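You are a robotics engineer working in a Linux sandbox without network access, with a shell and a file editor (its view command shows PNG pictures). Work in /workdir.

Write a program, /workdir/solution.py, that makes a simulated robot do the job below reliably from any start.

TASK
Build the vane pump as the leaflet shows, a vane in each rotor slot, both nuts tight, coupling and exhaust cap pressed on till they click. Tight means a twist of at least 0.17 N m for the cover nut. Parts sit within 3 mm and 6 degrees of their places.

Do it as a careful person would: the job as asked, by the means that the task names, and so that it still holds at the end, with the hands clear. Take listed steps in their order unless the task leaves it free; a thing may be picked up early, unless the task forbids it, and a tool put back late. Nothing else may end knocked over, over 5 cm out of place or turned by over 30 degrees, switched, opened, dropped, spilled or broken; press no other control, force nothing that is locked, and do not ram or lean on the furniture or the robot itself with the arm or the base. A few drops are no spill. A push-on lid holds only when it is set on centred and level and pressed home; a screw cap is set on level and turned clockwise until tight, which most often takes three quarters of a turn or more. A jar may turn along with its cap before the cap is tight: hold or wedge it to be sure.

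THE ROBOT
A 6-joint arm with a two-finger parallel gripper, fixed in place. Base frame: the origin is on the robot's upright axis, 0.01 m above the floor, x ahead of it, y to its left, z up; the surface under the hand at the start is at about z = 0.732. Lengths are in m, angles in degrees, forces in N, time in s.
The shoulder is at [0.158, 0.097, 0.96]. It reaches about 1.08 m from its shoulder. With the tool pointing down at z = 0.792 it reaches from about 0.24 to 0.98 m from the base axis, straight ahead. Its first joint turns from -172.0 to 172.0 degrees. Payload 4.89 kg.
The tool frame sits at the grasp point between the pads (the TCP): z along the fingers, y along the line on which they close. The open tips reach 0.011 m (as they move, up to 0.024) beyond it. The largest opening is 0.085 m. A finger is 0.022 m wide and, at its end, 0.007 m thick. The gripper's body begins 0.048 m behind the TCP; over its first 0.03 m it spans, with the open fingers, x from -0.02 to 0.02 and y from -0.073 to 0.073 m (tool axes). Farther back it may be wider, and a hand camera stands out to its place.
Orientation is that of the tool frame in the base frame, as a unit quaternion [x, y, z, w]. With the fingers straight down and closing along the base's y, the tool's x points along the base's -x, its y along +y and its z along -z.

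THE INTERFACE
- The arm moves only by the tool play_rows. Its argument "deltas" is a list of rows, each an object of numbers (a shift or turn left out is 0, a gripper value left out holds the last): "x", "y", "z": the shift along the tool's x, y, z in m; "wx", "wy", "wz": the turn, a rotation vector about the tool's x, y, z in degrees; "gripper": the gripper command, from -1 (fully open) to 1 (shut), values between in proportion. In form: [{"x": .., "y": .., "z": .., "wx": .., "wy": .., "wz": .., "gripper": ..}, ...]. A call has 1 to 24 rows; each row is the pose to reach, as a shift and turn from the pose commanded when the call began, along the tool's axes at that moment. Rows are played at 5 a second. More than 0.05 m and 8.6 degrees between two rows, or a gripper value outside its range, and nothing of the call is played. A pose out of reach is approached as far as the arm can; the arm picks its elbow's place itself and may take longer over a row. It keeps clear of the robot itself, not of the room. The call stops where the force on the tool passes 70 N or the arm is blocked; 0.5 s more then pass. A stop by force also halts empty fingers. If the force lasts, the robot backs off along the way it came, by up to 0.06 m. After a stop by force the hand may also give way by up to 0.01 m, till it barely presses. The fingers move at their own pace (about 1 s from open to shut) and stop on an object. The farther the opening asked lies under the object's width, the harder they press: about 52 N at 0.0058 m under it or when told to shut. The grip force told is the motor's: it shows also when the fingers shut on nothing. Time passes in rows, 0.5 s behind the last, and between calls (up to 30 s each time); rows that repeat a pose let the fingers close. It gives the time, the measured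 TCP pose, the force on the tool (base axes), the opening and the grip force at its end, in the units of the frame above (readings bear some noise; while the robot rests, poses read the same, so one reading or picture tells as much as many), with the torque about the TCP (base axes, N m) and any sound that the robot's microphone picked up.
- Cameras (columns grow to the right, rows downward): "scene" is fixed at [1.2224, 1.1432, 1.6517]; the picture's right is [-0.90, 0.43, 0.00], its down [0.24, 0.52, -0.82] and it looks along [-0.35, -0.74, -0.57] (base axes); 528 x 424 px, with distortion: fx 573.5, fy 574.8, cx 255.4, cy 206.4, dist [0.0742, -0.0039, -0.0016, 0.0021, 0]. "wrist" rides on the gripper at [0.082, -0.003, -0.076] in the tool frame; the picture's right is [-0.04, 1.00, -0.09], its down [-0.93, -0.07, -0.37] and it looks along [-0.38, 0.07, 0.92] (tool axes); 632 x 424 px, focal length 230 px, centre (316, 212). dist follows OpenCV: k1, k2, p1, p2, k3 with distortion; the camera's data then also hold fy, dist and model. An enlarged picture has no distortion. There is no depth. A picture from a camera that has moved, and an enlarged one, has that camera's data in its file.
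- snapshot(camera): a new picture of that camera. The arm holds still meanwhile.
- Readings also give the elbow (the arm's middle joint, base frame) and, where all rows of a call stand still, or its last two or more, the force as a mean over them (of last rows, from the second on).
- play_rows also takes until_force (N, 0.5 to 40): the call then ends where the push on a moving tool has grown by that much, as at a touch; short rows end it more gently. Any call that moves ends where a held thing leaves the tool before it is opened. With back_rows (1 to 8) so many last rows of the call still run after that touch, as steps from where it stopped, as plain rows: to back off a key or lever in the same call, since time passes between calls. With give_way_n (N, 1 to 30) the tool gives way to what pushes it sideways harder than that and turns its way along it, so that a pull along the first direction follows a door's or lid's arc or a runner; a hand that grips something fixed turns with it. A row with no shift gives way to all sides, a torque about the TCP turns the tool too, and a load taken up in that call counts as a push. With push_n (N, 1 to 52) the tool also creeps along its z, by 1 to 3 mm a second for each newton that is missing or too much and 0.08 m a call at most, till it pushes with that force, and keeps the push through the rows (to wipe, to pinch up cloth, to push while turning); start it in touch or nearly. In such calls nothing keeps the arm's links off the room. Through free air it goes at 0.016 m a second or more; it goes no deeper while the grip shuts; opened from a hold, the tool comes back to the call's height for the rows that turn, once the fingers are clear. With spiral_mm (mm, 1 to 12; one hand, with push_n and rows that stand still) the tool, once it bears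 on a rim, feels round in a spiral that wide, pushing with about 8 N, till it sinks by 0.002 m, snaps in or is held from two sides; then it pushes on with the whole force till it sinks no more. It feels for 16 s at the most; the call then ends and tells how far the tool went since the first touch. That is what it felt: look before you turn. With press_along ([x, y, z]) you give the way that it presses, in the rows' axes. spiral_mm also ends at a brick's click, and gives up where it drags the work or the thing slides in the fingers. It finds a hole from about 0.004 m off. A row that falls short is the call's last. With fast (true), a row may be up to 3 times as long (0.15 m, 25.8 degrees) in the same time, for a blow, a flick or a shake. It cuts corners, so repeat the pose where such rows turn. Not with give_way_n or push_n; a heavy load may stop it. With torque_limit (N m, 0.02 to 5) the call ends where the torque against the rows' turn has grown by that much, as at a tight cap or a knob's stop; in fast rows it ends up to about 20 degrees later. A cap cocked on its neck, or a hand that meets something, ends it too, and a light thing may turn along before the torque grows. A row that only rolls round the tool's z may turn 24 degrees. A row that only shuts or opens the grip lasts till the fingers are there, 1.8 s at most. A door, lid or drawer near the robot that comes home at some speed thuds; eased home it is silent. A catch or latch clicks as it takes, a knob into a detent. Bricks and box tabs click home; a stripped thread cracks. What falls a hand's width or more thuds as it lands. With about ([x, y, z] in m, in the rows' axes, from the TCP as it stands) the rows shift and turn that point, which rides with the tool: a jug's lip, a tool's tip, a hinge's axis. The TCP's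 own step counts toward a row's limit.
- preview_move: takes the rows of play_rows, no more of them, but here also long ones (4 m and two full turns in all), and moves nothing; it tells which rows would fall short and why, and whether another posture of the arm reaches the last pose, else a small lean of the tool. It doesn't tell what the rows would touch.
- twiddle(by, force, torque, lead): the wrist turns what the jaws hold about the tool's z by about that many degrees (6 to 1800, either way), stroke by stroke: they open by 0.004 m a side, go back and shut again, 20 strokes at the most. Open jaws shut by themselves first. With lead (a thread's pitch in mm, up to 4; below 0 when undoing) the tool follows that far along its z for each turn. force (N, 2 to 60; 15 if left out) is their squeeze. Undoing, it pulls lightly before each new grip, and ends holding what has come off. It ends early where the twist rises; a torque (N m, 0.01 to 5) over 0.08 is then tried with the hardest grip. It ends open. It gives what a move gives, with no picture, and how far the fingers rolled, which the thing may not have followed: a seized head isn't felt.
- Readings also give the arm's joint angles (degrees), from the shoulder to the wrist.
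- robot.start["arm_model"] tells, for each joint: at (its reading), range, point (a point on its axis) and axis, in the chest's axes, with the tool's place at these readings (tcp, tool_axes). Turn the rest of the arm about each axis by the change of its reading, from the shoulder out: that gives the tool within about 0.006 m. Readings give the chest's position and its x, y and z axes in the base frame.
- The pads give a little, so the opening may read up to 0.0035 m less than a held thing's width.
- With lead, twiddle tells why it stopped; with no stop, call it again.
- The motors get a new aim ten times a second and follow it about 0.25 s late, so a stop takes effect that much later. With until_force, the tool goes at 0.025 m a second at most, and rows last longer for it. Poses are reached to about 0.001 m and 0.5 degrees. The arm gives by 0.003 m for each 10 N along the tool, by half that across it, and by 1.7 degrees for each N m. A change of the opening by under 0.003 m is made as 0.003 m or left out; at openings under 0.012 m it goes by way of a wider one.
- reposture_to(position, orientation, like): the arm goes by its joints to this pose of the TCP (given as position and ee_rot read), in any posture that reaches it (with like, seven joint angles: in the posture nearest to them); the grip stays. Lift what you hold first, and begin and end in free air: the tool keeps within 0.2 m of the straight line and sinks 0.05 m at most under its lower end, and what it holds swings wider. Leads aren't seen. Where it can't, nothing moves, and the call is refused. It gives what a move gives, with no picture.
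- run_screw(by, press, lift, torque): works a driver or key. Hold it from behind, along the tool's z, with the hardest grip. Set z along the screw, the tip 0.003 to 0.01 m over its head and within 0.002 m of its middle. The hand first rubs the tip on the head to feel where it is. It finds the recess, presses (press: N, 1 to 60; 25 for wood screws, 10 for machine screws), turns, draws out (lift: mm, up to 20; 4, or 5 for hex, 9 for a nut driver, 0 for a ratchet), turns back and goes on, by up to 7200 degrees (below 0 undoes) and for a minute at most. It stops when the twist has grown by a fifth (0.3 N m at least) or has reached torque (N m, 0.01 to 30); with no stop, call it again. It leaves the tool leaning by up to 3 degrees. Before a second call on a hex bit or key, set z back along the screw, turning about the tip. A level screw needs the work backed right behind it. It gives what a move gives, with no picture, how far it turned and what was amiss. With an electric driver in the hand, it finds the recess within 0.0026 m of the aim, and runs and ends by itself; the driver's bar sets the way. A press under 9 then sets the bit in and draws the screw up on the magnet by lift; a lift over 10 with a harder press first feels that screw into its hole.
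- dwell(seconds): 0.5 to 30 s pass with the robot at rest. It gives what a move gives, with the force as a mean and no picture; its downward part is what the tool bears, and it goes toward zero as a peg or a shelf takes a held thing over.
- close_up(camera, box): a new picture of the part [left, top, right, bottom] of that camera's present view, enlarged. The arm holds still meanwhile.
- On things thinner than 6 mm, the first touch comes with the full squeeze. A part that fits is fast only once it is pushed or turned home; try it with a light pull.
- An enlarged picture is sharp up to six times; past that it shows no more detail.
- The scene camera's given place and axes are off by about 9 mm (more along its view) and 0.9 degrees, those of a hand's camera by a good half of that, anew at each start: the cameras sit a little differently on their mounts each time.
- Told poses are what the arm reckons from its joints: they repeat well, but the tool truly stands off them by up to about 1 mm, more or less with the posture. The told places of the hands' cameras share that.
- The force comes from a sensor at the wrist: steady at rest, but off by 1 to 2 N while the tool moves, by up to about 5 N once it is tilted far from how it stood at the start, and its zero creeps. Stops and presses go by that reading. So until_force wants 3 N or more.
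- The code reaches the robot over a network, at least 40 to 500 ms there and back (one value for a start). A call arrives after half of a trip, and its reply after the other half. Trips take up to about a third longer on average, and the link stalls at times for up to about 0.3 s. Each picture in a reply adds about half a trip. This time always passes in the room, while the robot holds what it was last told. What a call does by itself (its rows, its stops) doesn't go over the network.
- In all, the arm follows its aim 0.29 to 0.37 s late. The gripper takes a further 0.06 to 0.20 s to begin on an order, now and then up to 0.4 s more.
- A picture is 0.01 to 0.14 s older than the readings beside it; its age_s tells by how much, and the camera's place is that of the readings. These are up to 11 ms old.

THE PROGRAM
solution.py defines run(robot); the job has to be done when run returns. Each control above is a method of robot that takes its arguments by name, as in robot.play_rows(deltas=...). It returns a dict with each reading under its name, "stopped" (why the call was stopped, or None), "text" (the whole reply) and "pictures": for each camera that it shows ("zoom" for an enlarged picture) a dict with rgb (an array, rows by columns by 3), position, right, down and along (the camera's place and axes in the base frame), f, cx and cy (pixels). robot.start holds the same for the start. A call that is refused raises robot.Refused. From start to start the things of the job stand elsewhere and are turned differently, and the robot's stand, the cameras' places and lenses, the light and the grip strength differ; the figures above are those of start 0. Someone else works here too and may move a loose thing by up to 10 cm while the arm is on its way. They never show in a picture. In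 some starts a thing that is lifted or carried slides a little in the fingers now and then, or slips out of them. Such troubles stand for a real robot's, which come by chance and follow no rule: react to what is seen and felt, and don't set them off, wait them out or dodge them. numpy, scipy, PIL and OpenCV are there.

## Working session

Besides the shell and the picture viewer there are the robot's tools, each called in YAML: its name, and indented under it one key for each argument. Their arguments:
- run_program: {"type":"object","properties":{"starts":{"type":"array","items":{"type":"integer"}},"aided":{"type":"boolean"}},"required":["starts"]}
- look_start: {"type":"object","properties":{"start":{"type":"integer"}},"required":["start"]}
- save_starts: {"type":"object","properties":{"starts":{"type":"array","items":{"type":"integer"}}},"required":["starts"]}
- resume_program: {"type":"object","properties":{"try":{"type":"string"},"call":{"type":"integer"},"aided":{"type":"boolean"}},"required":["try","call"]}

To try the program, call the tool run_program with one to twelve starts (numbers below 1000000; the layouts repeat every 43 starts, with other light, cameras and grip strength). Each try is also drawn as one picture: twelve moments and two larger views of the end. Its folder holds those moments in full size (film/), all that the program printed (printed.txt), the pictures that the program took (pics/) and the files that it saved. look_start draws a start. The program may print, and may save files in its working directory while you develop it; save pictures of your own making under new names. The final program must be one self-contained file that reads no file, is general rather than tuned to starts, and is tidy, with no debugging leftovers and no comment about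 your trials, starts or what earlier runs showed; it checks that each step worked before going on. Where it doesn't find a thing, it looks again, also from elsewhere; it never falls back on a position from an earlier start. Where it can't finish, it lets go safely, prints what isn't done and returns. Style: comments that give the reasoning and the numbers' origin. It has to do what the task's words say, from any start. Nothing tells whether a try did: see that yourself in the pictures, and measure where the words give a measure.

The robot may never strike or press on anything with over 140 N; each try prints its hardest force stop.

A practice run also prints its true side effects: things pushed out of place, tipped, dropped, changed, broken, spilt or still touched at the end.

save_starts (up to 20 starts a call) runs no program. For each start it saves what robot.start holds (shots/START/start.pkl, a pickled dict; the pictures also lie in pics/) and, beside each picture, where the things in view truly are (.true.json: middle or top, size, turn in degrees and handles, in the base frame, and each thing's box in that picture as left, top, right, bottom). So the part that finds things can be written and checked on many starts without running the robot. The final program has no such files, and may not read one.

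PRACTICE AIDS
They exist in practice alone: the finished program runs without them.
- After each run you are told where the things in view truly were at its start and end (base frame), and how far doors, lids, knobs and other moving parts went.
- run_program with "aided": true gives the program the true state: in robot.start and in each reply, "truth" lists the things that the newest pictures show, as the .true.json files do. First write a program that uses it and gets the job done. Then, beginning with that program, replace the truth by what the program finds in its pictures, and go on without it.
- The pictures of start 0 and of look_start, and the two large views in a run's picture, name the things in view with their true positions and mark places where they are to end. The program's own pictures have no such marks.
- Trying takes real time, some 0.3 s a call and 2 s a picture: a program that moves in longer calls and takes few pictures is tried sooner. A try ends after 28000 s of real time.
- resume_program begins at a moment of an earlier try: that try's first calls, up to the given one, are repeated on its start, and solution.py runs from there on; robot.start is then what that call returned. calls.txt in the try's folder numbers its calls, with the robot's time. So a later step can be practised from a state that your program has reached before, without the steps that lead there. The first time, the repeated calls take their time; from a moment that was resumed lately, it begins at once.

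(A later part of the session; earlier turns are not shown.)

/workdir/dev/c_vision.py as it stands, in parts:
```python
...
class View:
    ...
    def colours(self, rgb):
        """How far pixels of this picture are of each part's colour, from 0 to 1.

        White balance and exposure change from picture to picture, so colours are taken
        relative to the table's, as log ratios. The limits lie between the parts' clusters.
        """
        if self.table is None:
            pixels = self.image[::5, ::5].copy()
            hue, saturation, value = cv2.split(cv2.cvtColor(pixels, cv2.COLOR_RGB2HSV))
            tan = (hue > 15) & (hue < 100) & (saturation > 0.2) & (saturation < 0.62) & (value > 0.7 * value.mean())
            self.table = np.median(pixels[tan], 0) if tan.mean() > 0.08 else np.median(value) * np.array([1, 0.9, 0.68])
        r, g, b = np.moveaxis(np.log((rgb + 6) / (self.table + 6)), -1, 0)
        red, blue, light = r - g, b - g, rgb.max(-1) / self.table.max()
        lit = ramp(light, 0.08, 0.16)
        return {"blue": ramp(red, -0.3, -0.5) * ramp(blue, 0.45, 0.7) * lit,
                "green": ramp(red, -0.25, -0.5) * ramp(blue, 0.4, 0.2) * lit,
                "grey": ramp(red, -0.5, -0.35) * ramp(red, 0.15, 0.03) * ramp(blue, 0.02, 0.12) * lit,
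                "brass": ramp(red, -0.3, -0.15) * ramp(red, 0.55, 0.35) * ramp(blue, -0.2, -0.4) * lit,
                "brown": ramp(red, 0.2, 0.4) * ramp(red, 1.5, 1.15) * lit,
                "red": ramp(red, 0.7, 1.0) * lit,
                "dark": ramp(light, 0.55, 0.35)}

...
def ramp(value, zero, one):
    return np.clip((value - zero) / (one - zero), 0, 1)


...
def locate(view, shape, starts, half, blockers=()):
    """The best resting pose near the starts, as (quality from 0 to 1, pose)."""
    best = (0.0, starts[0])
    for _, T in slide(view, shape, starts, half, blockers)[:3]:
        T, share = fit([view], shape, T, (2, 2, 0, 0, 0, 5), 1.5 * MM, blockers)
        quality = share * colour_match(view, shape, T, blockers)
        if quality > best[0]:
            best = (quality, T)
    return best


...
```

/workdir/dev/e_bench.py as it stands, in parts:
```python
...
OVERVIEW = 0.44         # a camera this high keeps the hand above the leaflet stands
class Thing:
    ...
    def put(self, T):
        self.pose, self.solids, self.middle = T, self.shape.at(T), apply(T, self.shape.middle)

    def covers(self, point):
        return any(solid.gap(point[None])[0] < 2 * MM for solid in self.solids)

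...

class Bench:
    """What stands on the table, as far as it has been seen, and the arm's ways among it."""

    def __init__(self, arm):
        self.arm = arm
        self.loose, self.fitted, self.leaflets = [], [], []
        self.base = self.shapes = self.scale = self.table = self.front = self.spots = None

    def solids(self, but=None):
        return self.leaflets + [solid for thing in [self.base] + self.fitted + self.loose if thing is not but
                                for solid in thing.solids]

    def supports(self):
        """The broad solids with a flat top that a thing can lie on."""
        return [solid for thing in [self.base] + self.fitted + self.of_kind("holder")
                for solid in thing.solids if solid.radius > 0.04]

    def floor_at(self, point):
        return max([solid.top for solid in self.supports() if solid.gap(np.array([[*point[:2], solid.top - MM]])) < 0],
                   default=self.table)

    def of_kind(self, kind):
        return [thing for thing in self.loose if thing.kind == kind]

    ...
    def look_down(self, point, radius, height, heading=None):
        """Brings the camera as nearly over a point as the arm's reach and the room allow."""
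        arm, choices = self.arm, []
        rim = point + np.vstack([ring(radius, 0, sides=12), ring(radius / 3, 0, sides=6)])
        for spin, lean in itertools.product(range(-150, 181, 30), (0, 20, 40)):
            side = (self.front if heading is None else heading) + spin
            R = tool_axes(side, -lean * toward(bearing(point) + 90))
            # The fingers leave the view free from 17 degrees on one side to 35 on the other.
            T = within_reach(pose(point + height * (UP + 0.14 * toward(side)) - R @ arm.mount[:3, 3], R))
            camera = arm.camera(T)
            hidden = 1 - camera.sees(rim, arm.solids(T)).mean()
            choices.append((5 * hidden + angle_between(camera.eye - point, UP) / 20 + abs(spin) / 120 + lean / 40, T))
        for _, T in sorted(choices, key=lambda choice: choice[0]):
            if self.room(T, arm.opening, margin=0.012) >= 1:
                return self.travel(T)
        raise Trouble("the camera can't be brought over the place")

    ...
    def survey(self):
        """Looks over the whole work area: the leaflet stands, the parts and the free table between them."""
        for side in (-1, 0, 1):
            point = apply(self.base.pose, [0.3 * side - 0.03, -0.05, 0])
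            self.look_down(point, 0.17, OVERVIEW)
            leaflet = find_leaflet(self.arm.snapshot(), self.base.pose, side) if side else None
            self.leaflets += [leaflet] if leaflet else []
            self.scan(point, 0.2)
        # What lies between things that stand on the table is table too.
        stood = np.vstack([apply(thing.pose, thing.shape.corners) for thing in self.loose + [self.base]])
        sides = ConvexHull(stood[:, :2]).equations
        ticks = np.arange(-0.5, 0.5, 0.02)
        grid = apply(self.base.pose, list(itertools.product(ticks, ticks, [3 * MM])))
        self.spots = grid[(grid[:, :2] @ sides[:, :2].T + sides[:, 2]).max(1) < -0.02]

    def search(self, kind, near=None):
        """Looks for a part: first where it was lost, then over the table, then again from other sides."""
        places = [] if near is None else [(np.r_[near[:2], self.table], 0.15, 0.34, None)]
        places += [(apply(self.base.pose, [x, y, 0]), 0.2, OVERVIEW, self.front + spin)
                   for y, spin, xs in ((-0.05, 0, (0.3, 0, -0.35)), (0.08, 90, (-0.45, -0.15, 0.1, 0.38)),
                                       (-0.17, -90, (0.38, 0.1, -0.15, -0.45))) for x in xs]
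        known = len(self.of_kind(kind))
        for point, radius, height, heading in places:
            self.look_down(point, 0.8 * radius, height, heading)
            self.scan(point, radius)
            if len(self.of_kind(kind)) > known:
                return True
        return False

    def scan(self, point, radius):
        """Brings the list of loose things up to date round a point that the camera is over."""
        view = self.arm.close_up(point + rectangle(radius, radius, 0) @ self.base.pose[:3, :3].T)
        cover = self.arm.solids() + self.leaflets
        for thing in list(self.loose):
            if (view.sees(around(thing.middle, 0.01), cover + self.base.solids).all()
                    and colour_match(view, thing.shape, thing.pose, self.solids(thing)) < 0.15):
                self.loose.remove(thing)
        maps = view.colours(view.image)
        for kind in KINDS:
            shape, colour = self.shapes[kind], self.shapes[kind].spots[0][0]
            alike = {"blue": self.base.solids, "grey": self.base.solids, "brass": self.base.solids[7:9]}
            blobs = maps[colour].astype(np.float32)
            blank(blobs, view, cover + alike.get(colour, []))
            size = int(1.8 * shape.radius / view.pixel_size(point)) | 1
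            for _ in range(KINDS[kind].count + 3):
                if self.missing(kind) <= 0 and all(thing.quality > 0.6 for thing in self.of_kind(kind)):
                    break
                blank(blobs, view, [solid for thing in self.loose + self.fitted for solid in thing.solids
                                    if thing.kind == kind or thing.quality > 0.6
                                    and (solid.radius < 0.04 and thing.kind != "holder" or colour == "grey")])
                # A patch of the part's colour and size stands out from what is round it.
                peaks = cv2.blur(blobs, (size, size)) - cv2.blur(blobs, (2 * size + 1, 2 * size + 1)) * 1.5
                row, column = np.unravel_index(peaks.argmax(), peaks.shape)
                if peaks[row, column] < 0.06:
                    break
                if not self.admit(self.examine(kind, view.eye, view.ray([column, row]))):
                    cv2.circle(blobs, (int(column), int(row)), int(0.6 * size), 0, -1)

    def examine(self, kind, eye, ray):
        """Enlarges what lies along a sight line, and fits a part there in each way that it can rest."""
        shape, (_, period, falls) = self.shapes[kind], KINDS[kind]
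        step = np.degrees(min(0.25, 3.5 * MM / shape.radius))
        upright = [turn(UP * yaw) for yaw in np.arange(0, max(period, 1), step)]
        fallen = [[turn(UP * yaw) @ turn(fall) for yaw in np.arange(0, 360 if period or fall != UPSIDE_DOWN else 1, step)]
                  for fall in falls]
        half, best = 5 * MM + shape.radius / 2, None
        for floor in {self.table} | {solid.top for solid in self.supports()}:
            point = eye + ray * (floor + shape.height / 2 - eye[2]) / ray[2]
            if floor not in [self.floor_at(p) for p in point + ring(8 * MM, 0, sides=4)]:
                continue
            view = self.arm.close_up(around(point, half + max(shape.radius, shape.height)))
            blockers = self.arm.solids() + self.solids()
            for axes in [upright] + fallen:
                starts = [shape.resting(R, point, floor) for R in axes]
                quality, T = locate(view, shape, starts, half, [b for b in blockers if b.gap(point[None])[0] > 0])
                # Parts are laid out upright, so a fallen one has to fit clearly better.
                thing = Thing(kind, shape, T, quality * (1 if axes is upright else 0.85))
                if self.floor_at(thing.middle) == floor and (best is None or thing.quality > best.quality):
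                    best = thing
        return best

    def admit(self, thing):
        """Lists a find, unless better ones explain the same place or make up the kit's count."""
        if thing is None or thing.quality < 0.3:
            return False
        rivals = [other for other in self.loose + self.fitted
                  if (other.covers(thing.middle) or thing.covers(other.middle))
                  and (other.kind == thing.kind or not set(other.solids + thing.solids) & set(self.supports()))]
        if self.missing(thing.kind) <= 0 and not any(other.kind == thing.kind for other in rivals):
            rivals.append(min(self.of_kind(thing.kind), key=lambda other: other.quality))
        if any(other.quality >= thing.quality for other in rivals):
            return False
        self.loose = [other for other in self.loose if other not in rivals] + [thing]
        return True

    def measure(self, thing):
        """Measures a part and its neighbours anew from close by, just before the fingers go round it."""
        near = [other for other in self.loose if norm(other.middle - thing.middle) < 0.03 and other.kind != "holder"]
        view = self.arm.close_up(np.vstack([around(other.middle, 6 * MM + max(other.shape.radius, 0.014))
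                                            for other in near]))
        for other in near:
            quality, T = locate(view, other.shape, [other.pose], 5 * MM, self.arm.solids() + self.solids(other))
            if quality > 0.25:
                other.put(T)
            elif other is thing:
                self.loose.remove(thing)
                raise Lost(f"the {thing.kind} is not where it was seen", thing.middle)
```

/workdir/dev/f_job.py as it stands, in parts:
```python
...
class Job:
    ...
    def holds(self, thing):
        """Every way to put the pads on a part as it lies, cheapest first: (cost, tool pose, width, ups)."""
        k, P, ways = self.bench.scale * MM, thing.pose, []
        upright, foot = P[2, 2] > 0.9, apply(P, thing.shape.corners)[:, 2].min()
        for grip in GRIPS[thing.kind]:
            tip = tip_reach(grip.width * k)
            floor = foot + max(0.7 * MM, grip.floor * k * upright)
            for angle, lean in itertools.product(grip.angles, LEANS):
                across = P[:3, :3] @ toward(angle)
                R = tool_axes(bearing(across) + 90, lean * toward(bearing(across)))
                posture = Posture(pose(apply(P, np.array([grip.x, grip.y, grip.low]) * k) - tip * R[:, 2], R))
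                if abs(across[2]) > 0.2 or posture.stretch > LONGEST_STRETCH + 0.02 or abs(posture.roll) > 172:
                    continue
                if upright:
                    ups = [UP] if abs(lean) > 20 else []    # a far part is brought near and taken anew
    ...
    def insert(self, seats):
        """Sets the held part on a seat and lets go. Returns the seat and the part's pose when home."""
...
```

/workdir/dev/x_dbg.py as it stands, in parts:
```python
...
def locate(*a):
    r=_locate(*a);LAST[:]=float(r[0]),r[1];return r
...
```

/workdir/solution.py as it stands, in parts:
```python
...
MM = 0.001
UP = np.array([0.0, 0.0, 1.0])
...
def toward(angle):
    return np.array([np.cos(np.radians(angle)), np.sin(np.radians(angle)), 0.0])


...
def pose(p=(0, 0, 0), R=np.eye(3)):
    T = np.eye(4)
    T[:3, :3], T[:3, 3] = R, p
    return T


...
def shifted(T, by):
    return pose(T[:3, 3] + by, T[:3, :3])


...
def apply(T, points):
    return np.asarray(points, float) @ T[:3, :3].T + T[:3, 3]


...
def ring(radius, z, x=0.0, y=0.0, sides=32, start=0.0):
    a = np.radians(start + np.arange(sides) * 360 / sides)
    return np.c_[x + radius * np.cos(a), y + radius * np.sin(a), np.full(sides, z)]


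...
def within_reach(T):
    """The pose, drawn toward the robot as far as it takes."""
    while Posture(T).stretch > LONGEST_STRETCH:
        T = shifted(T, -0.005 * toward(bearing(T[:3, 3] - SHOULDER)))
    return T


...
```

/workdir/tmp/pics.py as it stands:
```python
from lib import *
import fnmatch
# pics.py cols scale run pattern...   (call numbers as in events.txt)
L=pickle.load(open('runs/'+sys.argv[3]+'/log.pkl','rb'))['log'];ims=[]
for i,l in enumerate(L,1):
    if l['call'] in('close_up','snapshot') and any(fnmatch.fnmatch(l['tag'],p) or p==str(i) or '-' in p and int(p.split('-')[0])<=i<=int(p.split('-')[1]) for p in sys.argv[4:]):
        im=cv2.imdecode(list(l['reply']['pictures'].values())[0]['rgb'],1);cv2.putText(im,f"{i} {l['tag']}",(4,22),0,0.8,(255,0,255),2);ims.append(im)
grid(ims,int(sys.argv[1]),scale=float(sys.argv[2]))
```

View /workdir/tmp/m.png

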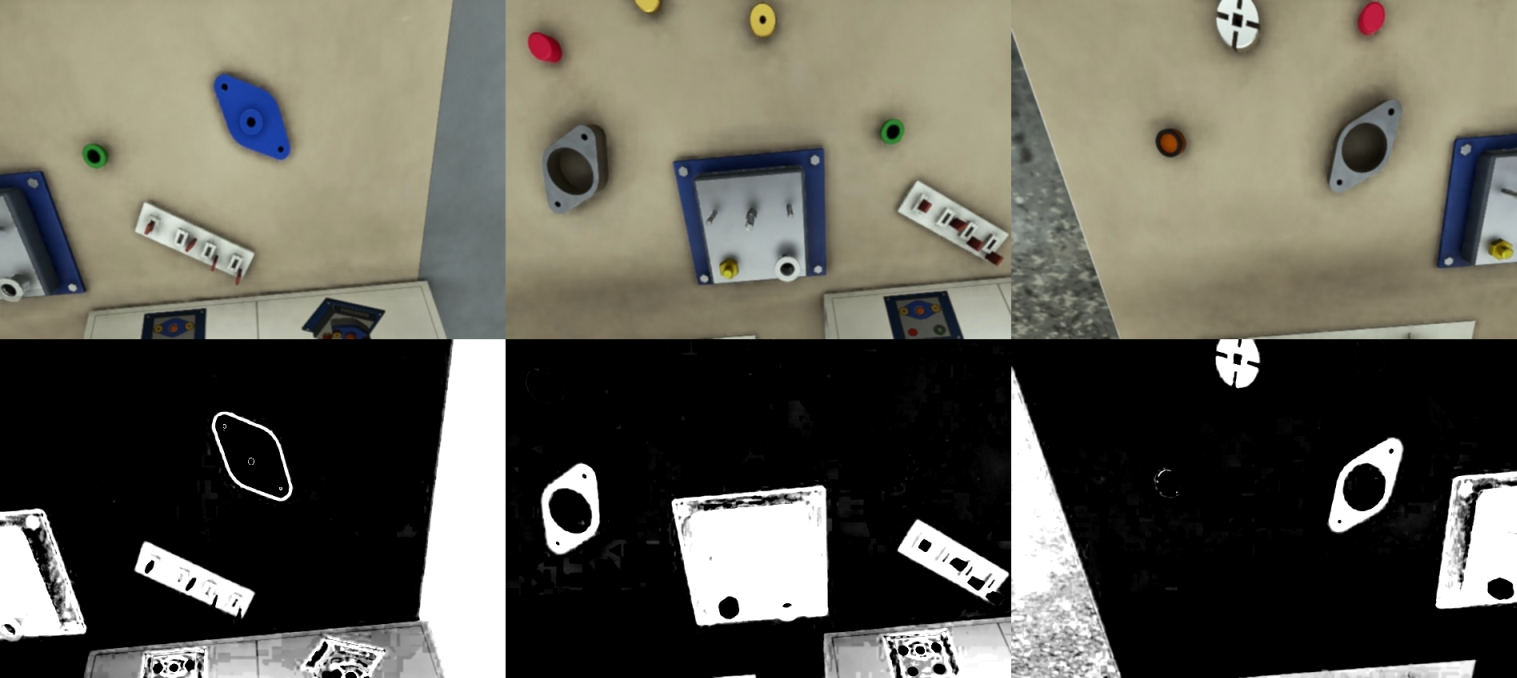

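```bash
cd /workdir && cat > tmp/ed.py <<'EOF'
def sub(f,a,b):
    p='/workdir/dev/'+f;s=open(p).read()
    assert s.count(a)==1,(f,s.count(a),a)
    open(p,'w').write(s.replace(a,b))
EOF
python - <<'EOF'
import sys;sys.path.insert(0,'tmp')
from ed import sub
sub('c_vision.py','''                "dark": ramp(light, 0.55, 0.35)}''','''                "dark": ramp(light, 0.55, 0.35),
                "table": ramp(np.abs(red), 0.2, 0.1) * ramp(np.abs(blue + 0.05), 0.17, 0.07) * lit}''')
sub('c_vision.py','(2, 2, 0, 0, 0, 5), 1.5 * MM, blockers)','(2, 2, 0, 0, 0, 5), max(1.5 * MM, shape.radius / 20), blockers)')
sub('e_bench.py','''class Bench:
''','''def table_top(like_table):
    """A mask of the table with all that is on it: the convex hull of the large patches of its colour."""
    patches = cv2.morphologyEx(np.uint8(cv2.blur(like_table, (3, 3)) > 0.5), cv2.MORPH_OPEN, np.ones((7, 7)))
    outlines = [outline for outline in cv2.findContours(patches, cv2.RETR_EXTERNAL, cv2.CHAIN_APPROX_SIMPLE)[0]
                if cv2.contourArea(outline) > 0.03 * patches.size]
    if not outlines:
        return np.ones_like(patches)
    return cv2.fillConvexPoly(np.zeros_like(patches), cv2.convexHull(np.vstack(outlines)), 1)


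class Bench:
''')
sub('e_bench.py','''        for spin, lean in itertools.product(range(-150, 181, 30), (0, 20, 40)):''','''        for spin, lean, back in itertools.product(range(-150, 181, 30), (0, 20, 40), (0.1, 0.2, 0.3)):''')
sub('e_bench.py','''            # The fingers leave the view free from 17 degrees on one side to 35 on the other.
            T = within_reach(pose(point + height * (UP + 0.14 * toward(side)) - R @ arm.mount[:3, 3], R))''','''            # The camera is tilted toward the fingers, so it sees more from a little way back.
            T = within_reach(pose(point + height * (UP + back * toward(side)) - R @ arm.mount[:3, 3], R))''')
sub('e_bench.py','5 * hidden + angle','8 * hidden + angle')
sub('e_bench.py','self.look_down(point, 0.17, OVERVIEW)','self.look_down(point, 0.2, OVERVIEW)')
sub('e_bench.py','self.look_down(point, 0.8 * radius, height, heading)','self.look_down(point, radius, height, heading)')
sub('e_bench.py','''        maps = view.colours(view.image)
''','''        maps = view.colours(view.image)
        on_table = table_top(maps["table"])
''')
sub('e_bench.py','blobs = maps[colour].astype(np.float32)','blobs = np.float32(maps[colour] * on_table)')
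sub('e_bench.py','if thing.kind == kind or thing.quality > 0.6\n','if thing.kind == kind or thing.quality > 0.5\n')
sub('e_bench.py','''    def of_kind(self, kind):''','''    def floors_near(self, point):
        """The heights that a thing may lie at, given that edges are known to some millimetres only."""
        return sorted({self.floor_at(p) for p in point + ring(6 * MM, 0, sides=6)})

    def of_kind(self, kind):''')
sub('e_bench.py','''            if floor not in [self.floor_at(p) for p in point + ring(8 * MM, 0, sides=4)]:''','''            if floor not in self.floors_near(point):''')
sub('e_bench.py','''                # Parts are laid out upright, so a fallen one has to fit clearly better.
                thing = Thing(kind, shape, T, quality * (1 if axes is upright else 0.85))
                if self.floor_at(thing.middle) == floor and (best is None or thing.quality > best.quality):
                    best = thing''','''                # The less likely readings, fallen or at a doubtful height, have to fit clearly better.
                quality *= 0.85 ** ((axes is not upright) + 2 * (self.floor_at(apply(T, shape.middle)) != floor))
                if best is None or quality > best.quality:
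                    best = Thing(kind, shape, T, quality)''')
sub('e_bench.py','''(other.kind == thing.kind or not set(other.solids + thing.solids) & set(self.supports()))]''','''(other.kind == "holder") == (thing.kind == "holder")]''')
sub('e_bench.py','''        self.loose = [other for other in self.loose if other not in rivals] + [thing]
        return True''','''        self.loose = [other for other in self.loose if other not in rivals] + [thing]
        self.loose = [other for other in self.loose       # nothing stands inside the holder
                      if other.kind == "holder" or other.foot > min(self.floors_near(other.middle)) - MM]
        return thing in self.loose''')
sub('e_bench.py','''apply(T, self.shape.middle)

    def covers''','''apply(T, self.shape.middle)
        self.foot = apply(T, self.shape.corners)[:, 2].min()

    def covers''')
sub('e_bench.py','''            quality, T = locate(view, other.shape, [other.pose], 5 * MM, self.arm.solids() + self.solids(other))
''','''            blockers = self.arm.solids() + self.solids(other)
            quality, T = max((locate(view, other.shape, [shifted(other.pose, UP * (floor - other.foot))], 5 * MM, blockers)
                              for floor in self.floors_near(other.middle)), key=lambda found: found[0])
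''')
sub('f_job.py','''        upright, foot = P[2, 2] > 0.9, apply(P, thing.shape.corners)[:, 2].min()''','''        upright = P[2, 2] > 0.9''')
sub('f_job.py','floor = foot + max','floor = thing.foot + max')
EOF
cat > tmp/b.sh <<'EOF'
cd /workdir; cat dev/[a-f]_*.py dev/x_dbg.py > solution.py; python -c "import solution"
EOF
sh tmp/b.sh
```

```text
(no output)
```

run_program:
  starts: [11,1]
  aided: true

```text
start 11: the program ran to its end; ended at 753 s after 465 calls; force stops 0; side effects: none; picture: runs/018_start11/film.png
truly, at the start (base frame, m): slotted rotor middle [0.566, -0.341, 0.764], turned -24.0 degrees; iron stator middle [0.688, -0.24, 0.764], turned 134.0 degrees; pump cover middle [0.713, 0.261, 0.758], turned -146.0 degrees; pump vane middle [0.874, 0.207, 0.771], turned 58.0 degrees; pump vane middle [0.851, 0.183, 0.771], turned -121.0 degrees; pump vane middle [0.824, 0.162, 0.771], turned -149.0 degrees; pump vane middle [0.795, 0.124, 0.771], turned 52.0 degrees; inlet strainer middle [0.715, 0.092, 0.761], turned 97.0 degrees; cover nut middle [0.567, -0.114, 0.76], turned -38.0 degrees; cover nut middle [0.603, -0.018, 0.76], turned 71.0 degrees; drive coupling middle [0.647, -0.433, 0.762], turned 93.0 degrees; exhaust cap middle [0.584, -0.222, 0.76], turned 26.0 degrees
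truly, at the end (base frame, m): slotted rotor middle [0.762, -0.064, 0.804], turned -50.0 degrees; iron stator middle [0.759, -0.064, 0.804], turned 84.0 degrees; pump cover middle [0.713, 0.261, 0.758], turned -146.0 degrees; pump vane middle [0.711, -0.23, 0.756], turned -51.0 degrees; pump vane middle [0.636, 0.072, 0.764], turned -138.0 degrees; inlet strainer middle [0.715, 0.092, 0.761], turned 97.0 degrees; cover nut middle [0.567, -0.114, 0.76], turned -38.0 degrees; cover nut middle [0.603, -0.018, 0.76], turned 71.0 degrees; drive coupling middle [0.647, -0.433, 0.762], turned 93.0 degrees; exhaust cap middle [0.584, -0.222, 0.76], turned 26.0 degrees; vane holder middle [0.827, 0.165, 0.758], turned -128.0 degrees
the vane did not go on; taking it anew
the vane did not go on; taking it anew
stopped in row 4: it sank and bears again, or is held from two sides; the commanded pose is now the measured one; taking it anew
stopped in row 4: it sank and bears again, or is held from two sides; the commanded pose is now the measured one; taking it anew
the vane did not go on; taking it anew
the vane did not go on; taking it anew
Stopped: the vane could not be fitted.
Not fitted: vane, vane, vane, vane, cover, nut, nut, coupling, cap, strainer.
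real 628 cpu 42

start 1: the program ran to its end; ended at 744 s after 443 calls; force stops 0; side effects: none; picture: runs/018_start1/film.png
truly, at the start (base frame, m): slotted rotor middle [0.627, 0.064, 0.757], turned 91.0 degrees; iron stator middle [0.712, -0.209, 0.757], turned 101.0 degrees; pump cover middle [0.661, 0.376, 0.752], turned 99.0 degrees; pump vane middle [0.816, 0.29, 0.765], turned 83.0 degrees; pump vane middle [0.807, 0.273, 0.765], turned 75.0 degrees; pump vane middle [0.791, 0.251, 0.765], turned 63.0 degrees; pump vane middle [0.802, 0.212, 0.765], turned 52.0 degrees; inlet strainer middle [0.599, -0.111, 0.755], turned -175.0 degrees; cover nut middle [0.761, -0.096, 0.753], turned 174.0 degrees; cover nut middle [0.834, -0.075, 0.753], turned -33.0 degrees; drive coupling middle [0.879, 0.149, 0.755], turned 94.0 degrees; exhaust cap middle [0.676, 0.066, 0.754], turned -153.0 degrees
truly, at the end (base frame, m): 
the vane slipped out of the fingers; looking for it
the fingers met something on the way down to the vane; looking for it
the vane did not go on; taking it anew
the vane slipped out of the fingers; looking for it
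the vane slipped out of the fingers; looking for it
the vane did not go on; taking it anew
the vane did not go on; taking it anew
Stopped: the vane could not be fitted.
Not fitted: vane, vane, vane, vane, cover, nut, nut, coupling, cap, strainer.
real 692 cpu 83
```

```bash
cd /workdir; grep -v 'admit\|reject' runs/018_start11/events.txt | cut -c1-150 | tail -n +13
```

```text
105 measure vane 0.55 [ 0.4  0.6 -0. ] err[ 0.2  1.3 -0.1] yaw1 tilt0/0
113 picked vane cost 1.08 lean 0 direct True w 3.50 H [-3.2  0.1 22.5]
117   hold 0.55 [0.7 0.  0.2] [-0.   0.1  0. ] err[ 0.3  0.3 -0.1] yaw1 tilt0/0
124   lower [ 0.  -0.1 16.6] 16.00 17.50 sight 0.00 [0. 0.]
128   unseen vane 0.00 [0. 0.] 
129   unseen vane 0.00 [0. 0.] 
130   unseen vane 0.00 [0. 0.] 
131   unseen vane 0.00 [0. 0.] 
133   unseen vane 0.00 [0. 0.] 
134   unseen vane 0.00 [0. 0.] 
135   unseen vane 0.00 [0. 0.] 
136   unseen vane 0.00 [0. 0.] 
163 SEARCH vane False
165 measure vane 0.57 [ 0.8  0.3 -0. ] err[ 0.3  1.2 -0.1] yaw0 tilt0/0
173 picked vane cost 1.09 lean 0 direct True w 3.50 H [-4.3 -0.  22.5]
177   hold 0.41 [ 3.5 -0.2  4.5] [  0.8 -17.3  -0.2] err[ 2.2  2.1 -5.3] yaw0 tilt17/0
181   hold 0.63 [ 0.4  0.4 -3. ] [-1.  -5.3 -1.4] err[ 2.6  3.1 -0.5] yaw2 tilt6/17
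181 RAISE insert the vane did not go on
185   hold 0.74 [ 0.1 -0.   0.2] [ 0.3 -1.  -1.7] err[ 3.7  2.8 -1.2] yaw3 tilt1/23
189 put_down [160. -40.   3.]
194 SEARCH vane True
196 measure vane 0.70 [ 0.6  0.3 -0. ] err[ 0.1  0.4 -0.1] yaw1 tilt0/0
204 picked vane cost 1.09 lean 0 direct True w 3.50 H [-3.3 -0.  22.2]
208   hold 0.50 [ 2.  -0.1  2.2] [ 0.6 -8.9 -0.1] err[ 1.3  1.8 -2.6] yaw-0 tilt9/1
208 RAISE insert the vane did not go on
212   hold 0.69 [ 1.1  0.3 -1. ] [ -0.5 -13.3  -3.4] err[ 2.2  2.7 -1.1] yaw3 tilt13/9
216 put_down [-120. -160.    3.]
219 SEARCH vane True
221 measure vane 0.55 [ 0.5  0.2 -0. ] err[ 0.3  1.1 -0.1] yaw1 tilt0/0
229 picked vane cost 1.13 lean 0 direct True w 3.50 H [-4.1  0.1 22.7]
233   hold 0.63 [0.6 0.2 0.1] [-0.   0.1  0.8] err[ 0.3  1.5 -0.8] yaw-1 tilt0/0
240   lower [ 0.2 -0.3 16.4] 16.00 17.50 sight 0.00 [0. 0.]
244   unseen vane 0.00 [0. 0.] 
245   unseen vane 0.00 [0. 0.] 
246   unseen vane 0.00 [0. 0.] 
247   unseen vane 0.00 [0. 0.] 
249   unseen vane 0.00 [0. 0.] 
250   unseen vane 0.00 [0. 0.] 
251   unseen vane 0.00 [0. 0.] 
252   unseen vane 0.00 [0. 0.] 
278 SEARCH vane False
280 measure vane 0.77 [ 0.4  0.8 -0. ] err[ 0.8  1.4 -0.5] yaw-4 tilt90/90
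285 picked vane cost 6.35 lean 28 direct False w 3.90 H [-0.7 -0.  24.9]
287   hold 0.69 [-0.6  0.1 -0.1] [-0.   0.1  1. ] err[ 0.1  0.9 -1.9] yaw-1 tilt179/0
291 put_down [-120. -160.    3.]
294 SEARCH vane True
296 measure vane 0.73 [ 0.2  0.4 -0. ] err[ 0.6  1.1 -0.8] yaw-0 tilt0/0
304 picked vane cost 1.15 lean 0 direct True w 3.50 H [-4.   0.  22.5]
308   hold 0.59 [0.5 0.  0.5] [-0.1  8.1 -0.6] err[-0.3  1.2 -1.1] yaw0 tilt9/0
313   LOWER FAILED [-0.2 -0.  25. ] 18.00 19.50 sight 0.00 [0. 0.]
318   hold 0.65 [ 2.2 -0.2  1.8] [0.5 9.3 1.5] err[ 0.8 -0.3 -2.8] yaw-1 tilt9/8
326    ! lower ['the tool went since the first touch: [0.0021, -0.0023, -0.0064]', 'stopped in row 4: it sank and bears again, or is held from two sid
326 RAISE lower stopped in row 4: it sank and bears again, or is held from two sides; the commanded pose is now the measured one
330   hold 0.59 [-4.6  0.  -1.5] [ -0.4 -15.1   1. ] err[-1.8  2.9 -1. ] yaw-2 tilt15/17
334 put_down [-120. -160.    3.]
337 SEARCH vane True
339 measure vane 0.78 [ 0.2 -0.4 -0. ] err[ 0.5  0.5 -0.8] yaw1 tilt0/0
344 picked vane cost 1.09 lean 0 direct True w 3.50 H [-3.9 -0.1 22.5]
348   hold 0.43 [ 3.6 -0.1  5.2] [  0.6 -18.3  -0.2] err[ 2.   3.3 -5.8] yaw1 tilt18/1
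352   hold 0.63 [ 2.3  0.4 -4.3] [  0.2 -12.   -4.7] err[ 4.1  4.5 -0.5] yaw5 tilt12/18
357    ! lower ['the tool went since the first touch: [0.0025, 0.0004, 0.0004]', 'stopped in row 4: it sank and bears again, or is held from two sides
357 RAISE lower stopped in row 4: it sank and bears again, or is held from two sides; the commanded pose is now the measured one
361   hold 0.75 [-0.1 -0.  -0. ] [ 0.  -0.  -0.5] err[4.8 3.1 1.1] yaw6 tilt0/30
365 put_down [  40. -140.    3.]
368 SEARCH vane True
370 measure vane 0.65 [ 1.1  0.6 -0. ] err[ 0.8  1.9 -0.5] yaw-36 tilt90/90
375 picked vane cost 6.35 lean 28 direct False w 3.90 H [-1. -0. 25.]
377   hold 0.60 [-0.4  0.1 -0.1] [-0.   0.   0.7] err[ 0.1  0.1 -1.9] yaw-1 tilt179/0
381 put_down [  40. -140.    3.]
384 SEARCH vane True
386 measure vane 0.73 [-0.  -0.5  0. ] err[ 0.1  0.7 -0.8] yaw1 tilt0/0
391 picked vane cost 1.13 lean 0 direct True w 3.50 H [-3.6  0.  22.3]
396   hold 0.50 [ 5.4 -0.2  5.5] [ 1.3  5.9 -0.9] err[ 3.8 -3.3 -6.2] yaw0 tilt6/0
396 RAISE insert the vane did not go on
400   hold 0.15 [ 7.1 -0.4  8.4] [-1.1  6.6  1.9] err[  6.8  -7.6 -15.3] yaw-1 tilt7/6
404 put_down [-120. -160.    3.]
407 SEARCH vane True
409 measure vane 0.81 [ 0.4 -0.6 -0. ] err[ 0.4  0.9 -0.8] yaw1 tilt0/0
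417 picked vane cost 1.10 lean 0 direct True w 3.50 H [-3.9 -0.1 23.1]
421   hold 0.59 [ 0.   0.1 -0. ] [-0.   0.   1.1] err[ 0.4  0.6 -0.9] yaw-1 tilt0/0
426   LOWER FAILED [-0.1  0.1 25.9] 15.50 17.00 sight 0.00 [0. 0.]
431   hold 0.42 [-0.4 -0.1 -0.1] [-0.4  1.2  1. ] err[ 0.2  1.  -0.8] yaw-2 tilt2/1
439    ! lower ['the tool went since the first touch: [0.0011, 0.0, 0.0001]']
440   LOWER FAILED [ 1.3  0.2 25.8] 16.00 17.50 sight 0.00 [0. 0.]
445   hold 0.54 [0.2 0.2 0.1] [-0.4  3.1  1.9] err[-0.   1.  -1.1] yaw-3 tilt3/1
453    ! lower ['the tool went since the first touch: [0.0023, -0.002, -0.0006]']
454   LOWER FAILED [ 1.7 -1.6 25.8] 17.00 18.50 sight 0.00 [0. 0.]
455 RAISE insert the vane did not go on
459   hold 0.44 [-2.3 -0.2  0.7] [-0.4  5.5 -3.2] err[ 2.2 -1.9 -1.5] yaw-1 tilt6/4
463 put_down [-120. -160.    3.]
```

```bash
cd /workdir && grep -v 'admit\|reject\|unseen' runs/018_start1/events.txt | cut -c1-130 | sed -n '3,45p'; python tmp/pics.py 4 0.62 018_start11 117 177 181 348 361 396 421 133
```

```text
59 measure rotor 0.53 [ 0.7  1.3 -0. ] err[-0.2 -0.  -0.5] yaw0 tilt0/0
64 picked rotor cost 0.78 lean 0 direct True w 38.90 H [-0.2  0.  15.1]
67   hold 0.79 [-0.   0.1  2.9] [0.1 0.3 0.8] err[0.4 0.2 0. ] yaw1 tilt1/0
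71   lower [ 0.2 -0.5 -0.1] -2.00 1.50 sight 0.95 [ 0.1 -0.1]
76   seen rotor 0.90 [-0.3 -0.5] err[-0.7 -0.7  0.2] yaw0 tilt0/0
78 measure stator 0.88 [-1.1  1.7  0. ] err[ 0.1  0.2 -0.4] yaw0 tilt0/0
86 picked stator cost 0.79 lean 0 direct True w 57.10 H [ 0.  -0.1 13.1]
90   hold 0.96 [-0.3  0.3 -0.5] [ 0.1 -0.2 -0. ] err[ 0.4 -0.8 -0.5] yaw0 tilt0/0
97   lower [ 0.2 -0.5  0.2] -2.00 1.50 sight 0.89 [0.1 0.1]
101   seen stator 0.90 [-0.7  0.2] err[-0.4  0.2 -0.7] yaw1 tilt0/0
103 measure vane 0.62 [-0.3  0.8  0. ] err[ 0.5 -0.  -0.7] yaw-0 tilt0/0
109 picked vane cost 1.09 lean 0 direct True w 4.10 H [-4.2 -0.  23. ]
113   hold 0.43 [-0.1 -0.2  0. ] [ 0.  -0.  -0.5] err[ 0.8 -0.7 -0.5] yaw1 tilt0/0
120   lower [-0.2 -0.3 16.3] 15.50 17.00 sight 0.00 [0. 0.]
156 SEARCH vane True
158 measure vane 0.68 [-0.8  0.8 -0. ] err[ 0.1 -0.3 -0.7] yaw-0 tilt0/0
163 picked vane cost 1.10 lean 0 direct True w 4.10 H [-3.5  0.  22.9]
164    ! travel ['heard: thud', 'stopped in row 4: the held thing left the tool; the commanded pose is now the measured one']
164 RAISE travel the vane slipped out of the fingers
169 SEARCH vane True
171 measure vane 0.54 [ 4.2 -2.4 -7.9] err[ 4.8 -2.5 -8.6] yaw-0 tilt0/0
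178 RAISE pick the fingers met something on the way down to the vane
184 SEARCH vane True
186 measure vane 0.62 [ 0.3  0.3 -0. ] err[-0.2 -0.4 -0.7] yaw1 tilt0/0
191 picked vane cost 1.10 lean 0 direct True w 4.10 H [-4.2  0.1 22.2]
195   hold 0.85 [-0.2 -0.4 -0. ] [-0.1 -0.1 -0.7] err[ 0.1  0.4 -0.7] yaw1 tilt0/0
202   lower [-0.1  0.2 17. ] 16.50 18.00 sight 0.00 [0. 0.]
253 SEARCH vane False
255 measure vane 0.58 [-0.3  0.5 -0. ] err[ 0.7  0.4 -0.7] yaw-0 tilt0/0
262 picked vane cost 3.17 lean 0 direct True w 4.10 H [ 7.8 -0.  23. ]
266   hold 0.68 [-0.6  0.   0.2] [-0.1 -0.9  2.8] err[ 1.  -0.2 -1.3] yaw-3 tilt1/0
273   LOWER FAILED [ 0.6  0.1 26.5] 16.00 17.50 sight 0.00 [0. 0.]
278   hold 0.68 [-0.1  0.1 -0. ] [ 0. -0. -0.] err[ 0.2 -1.  -0.5] yaw-3 tilt0/1
283    ! lower ['the tool went since the first touch: [0.0006, -0.0018, -0.0001]']
284   LOWER FAILED [ 0.8 -2.2 26.3] 16.00 17.50 sight 0.00 [0. 0.]
289   hold 0.76 [ 0.4 -0.3  0.1] [ 0.1  0.  -2.4] err[ 0.4 -0.5 -1.2] yaw-0 tilt1/1
294    ! lower ['the tool went since the first touch: [-0.0008, 0.001, -0.0001]']
295   LOWER FAILED [-0.2  1.2 26.3] 16.00 17.50 sight 0.00 [0. 0.]
296 RAISE insert the vane did not go on
300   hold 0.72 [0.4 0.3 5.1] [  0.  -17.2   1.9] err[ 0.2 -0.2 -5.9] yaw-3 tilt17/1
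304 put_down [  60. -140.    3.]
308 SEARCH vane True
310 measure vane 0.83 [-0.   0.3  0. ] err[ 0.2  0.7 -0.7] yaw0 tilt0/0
```

View /workdir/tmp/m.png

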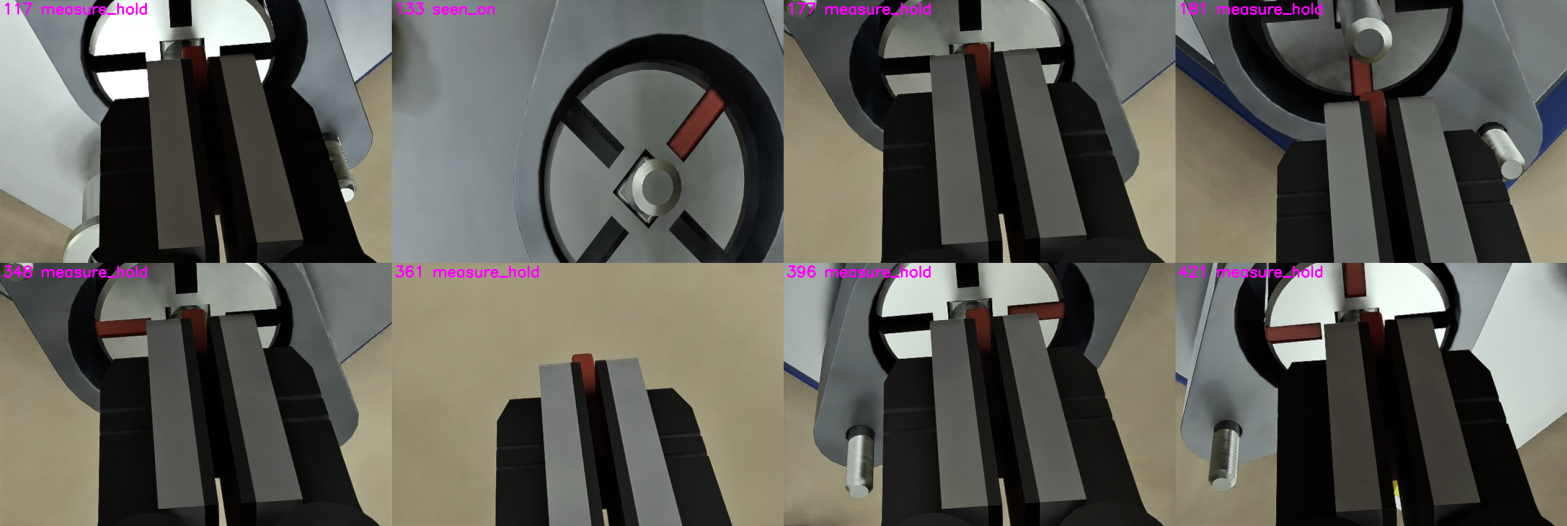

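```bash
cd /workdir && ls && ls dev tmp runs && wc -l dev/* && cat tmp/b.sh
```

```text
dev
pics
runs
shots
solution.py
start0
tmp
dev:
a_base.py
b_shapes.py
c_vision.py
d_arm.py
e_bench.py
explib.py
f_job.py
x_core.py
x_data.py
x_dbg.py
x_run.py
x_t1.py
x_t2.py
x_util.py

runs:
002_start2
004_start2
005_start0
005_start2
005_start39
006_start1
006_start11
006_start12
006_start14
006_start18
006_start20
006_start23
006_start28
006_start29
006_start30
006_start34
006_start9
007_start20
008_start20
009_start1
010_start1
011_start1
012_start1
013_start11
014_start11
015_start11
016_start11
017_start11
018_start1
018_start11

tmp:
b.sh
common.py
ed.py
geo.py
geo2.py
lib.py
m.png
m2.png
mont.py
pics.py
r1.py
s2.py
s3.py
show.py
stats.py
t.py
t_cal.py
t_cmd.py
t_col.py
t_dim.py
t_loc.py
t_ov.py
top.py
  100 dev/a_base.py
  176 dev/b_shapes.py
  309 dev/c_vision.py
  177 dev/d_arm.py
  298 dev/e_bench.py
   46 dev/explib.py
  413 dev/f_job.py
  118 dev/x_core.py
   34 dev/x_data.py
   64 dev/x_dbg.py
   15 dev/x_run.py
   20 dev/x_t1.py
   58 dev/x_t2.py
   41 dev/x_util.py
 1869 total
cd /workdir; cat dev/[a-f]_*.py dev/x_dbg.py > solution.py; python -c "import solution"
```

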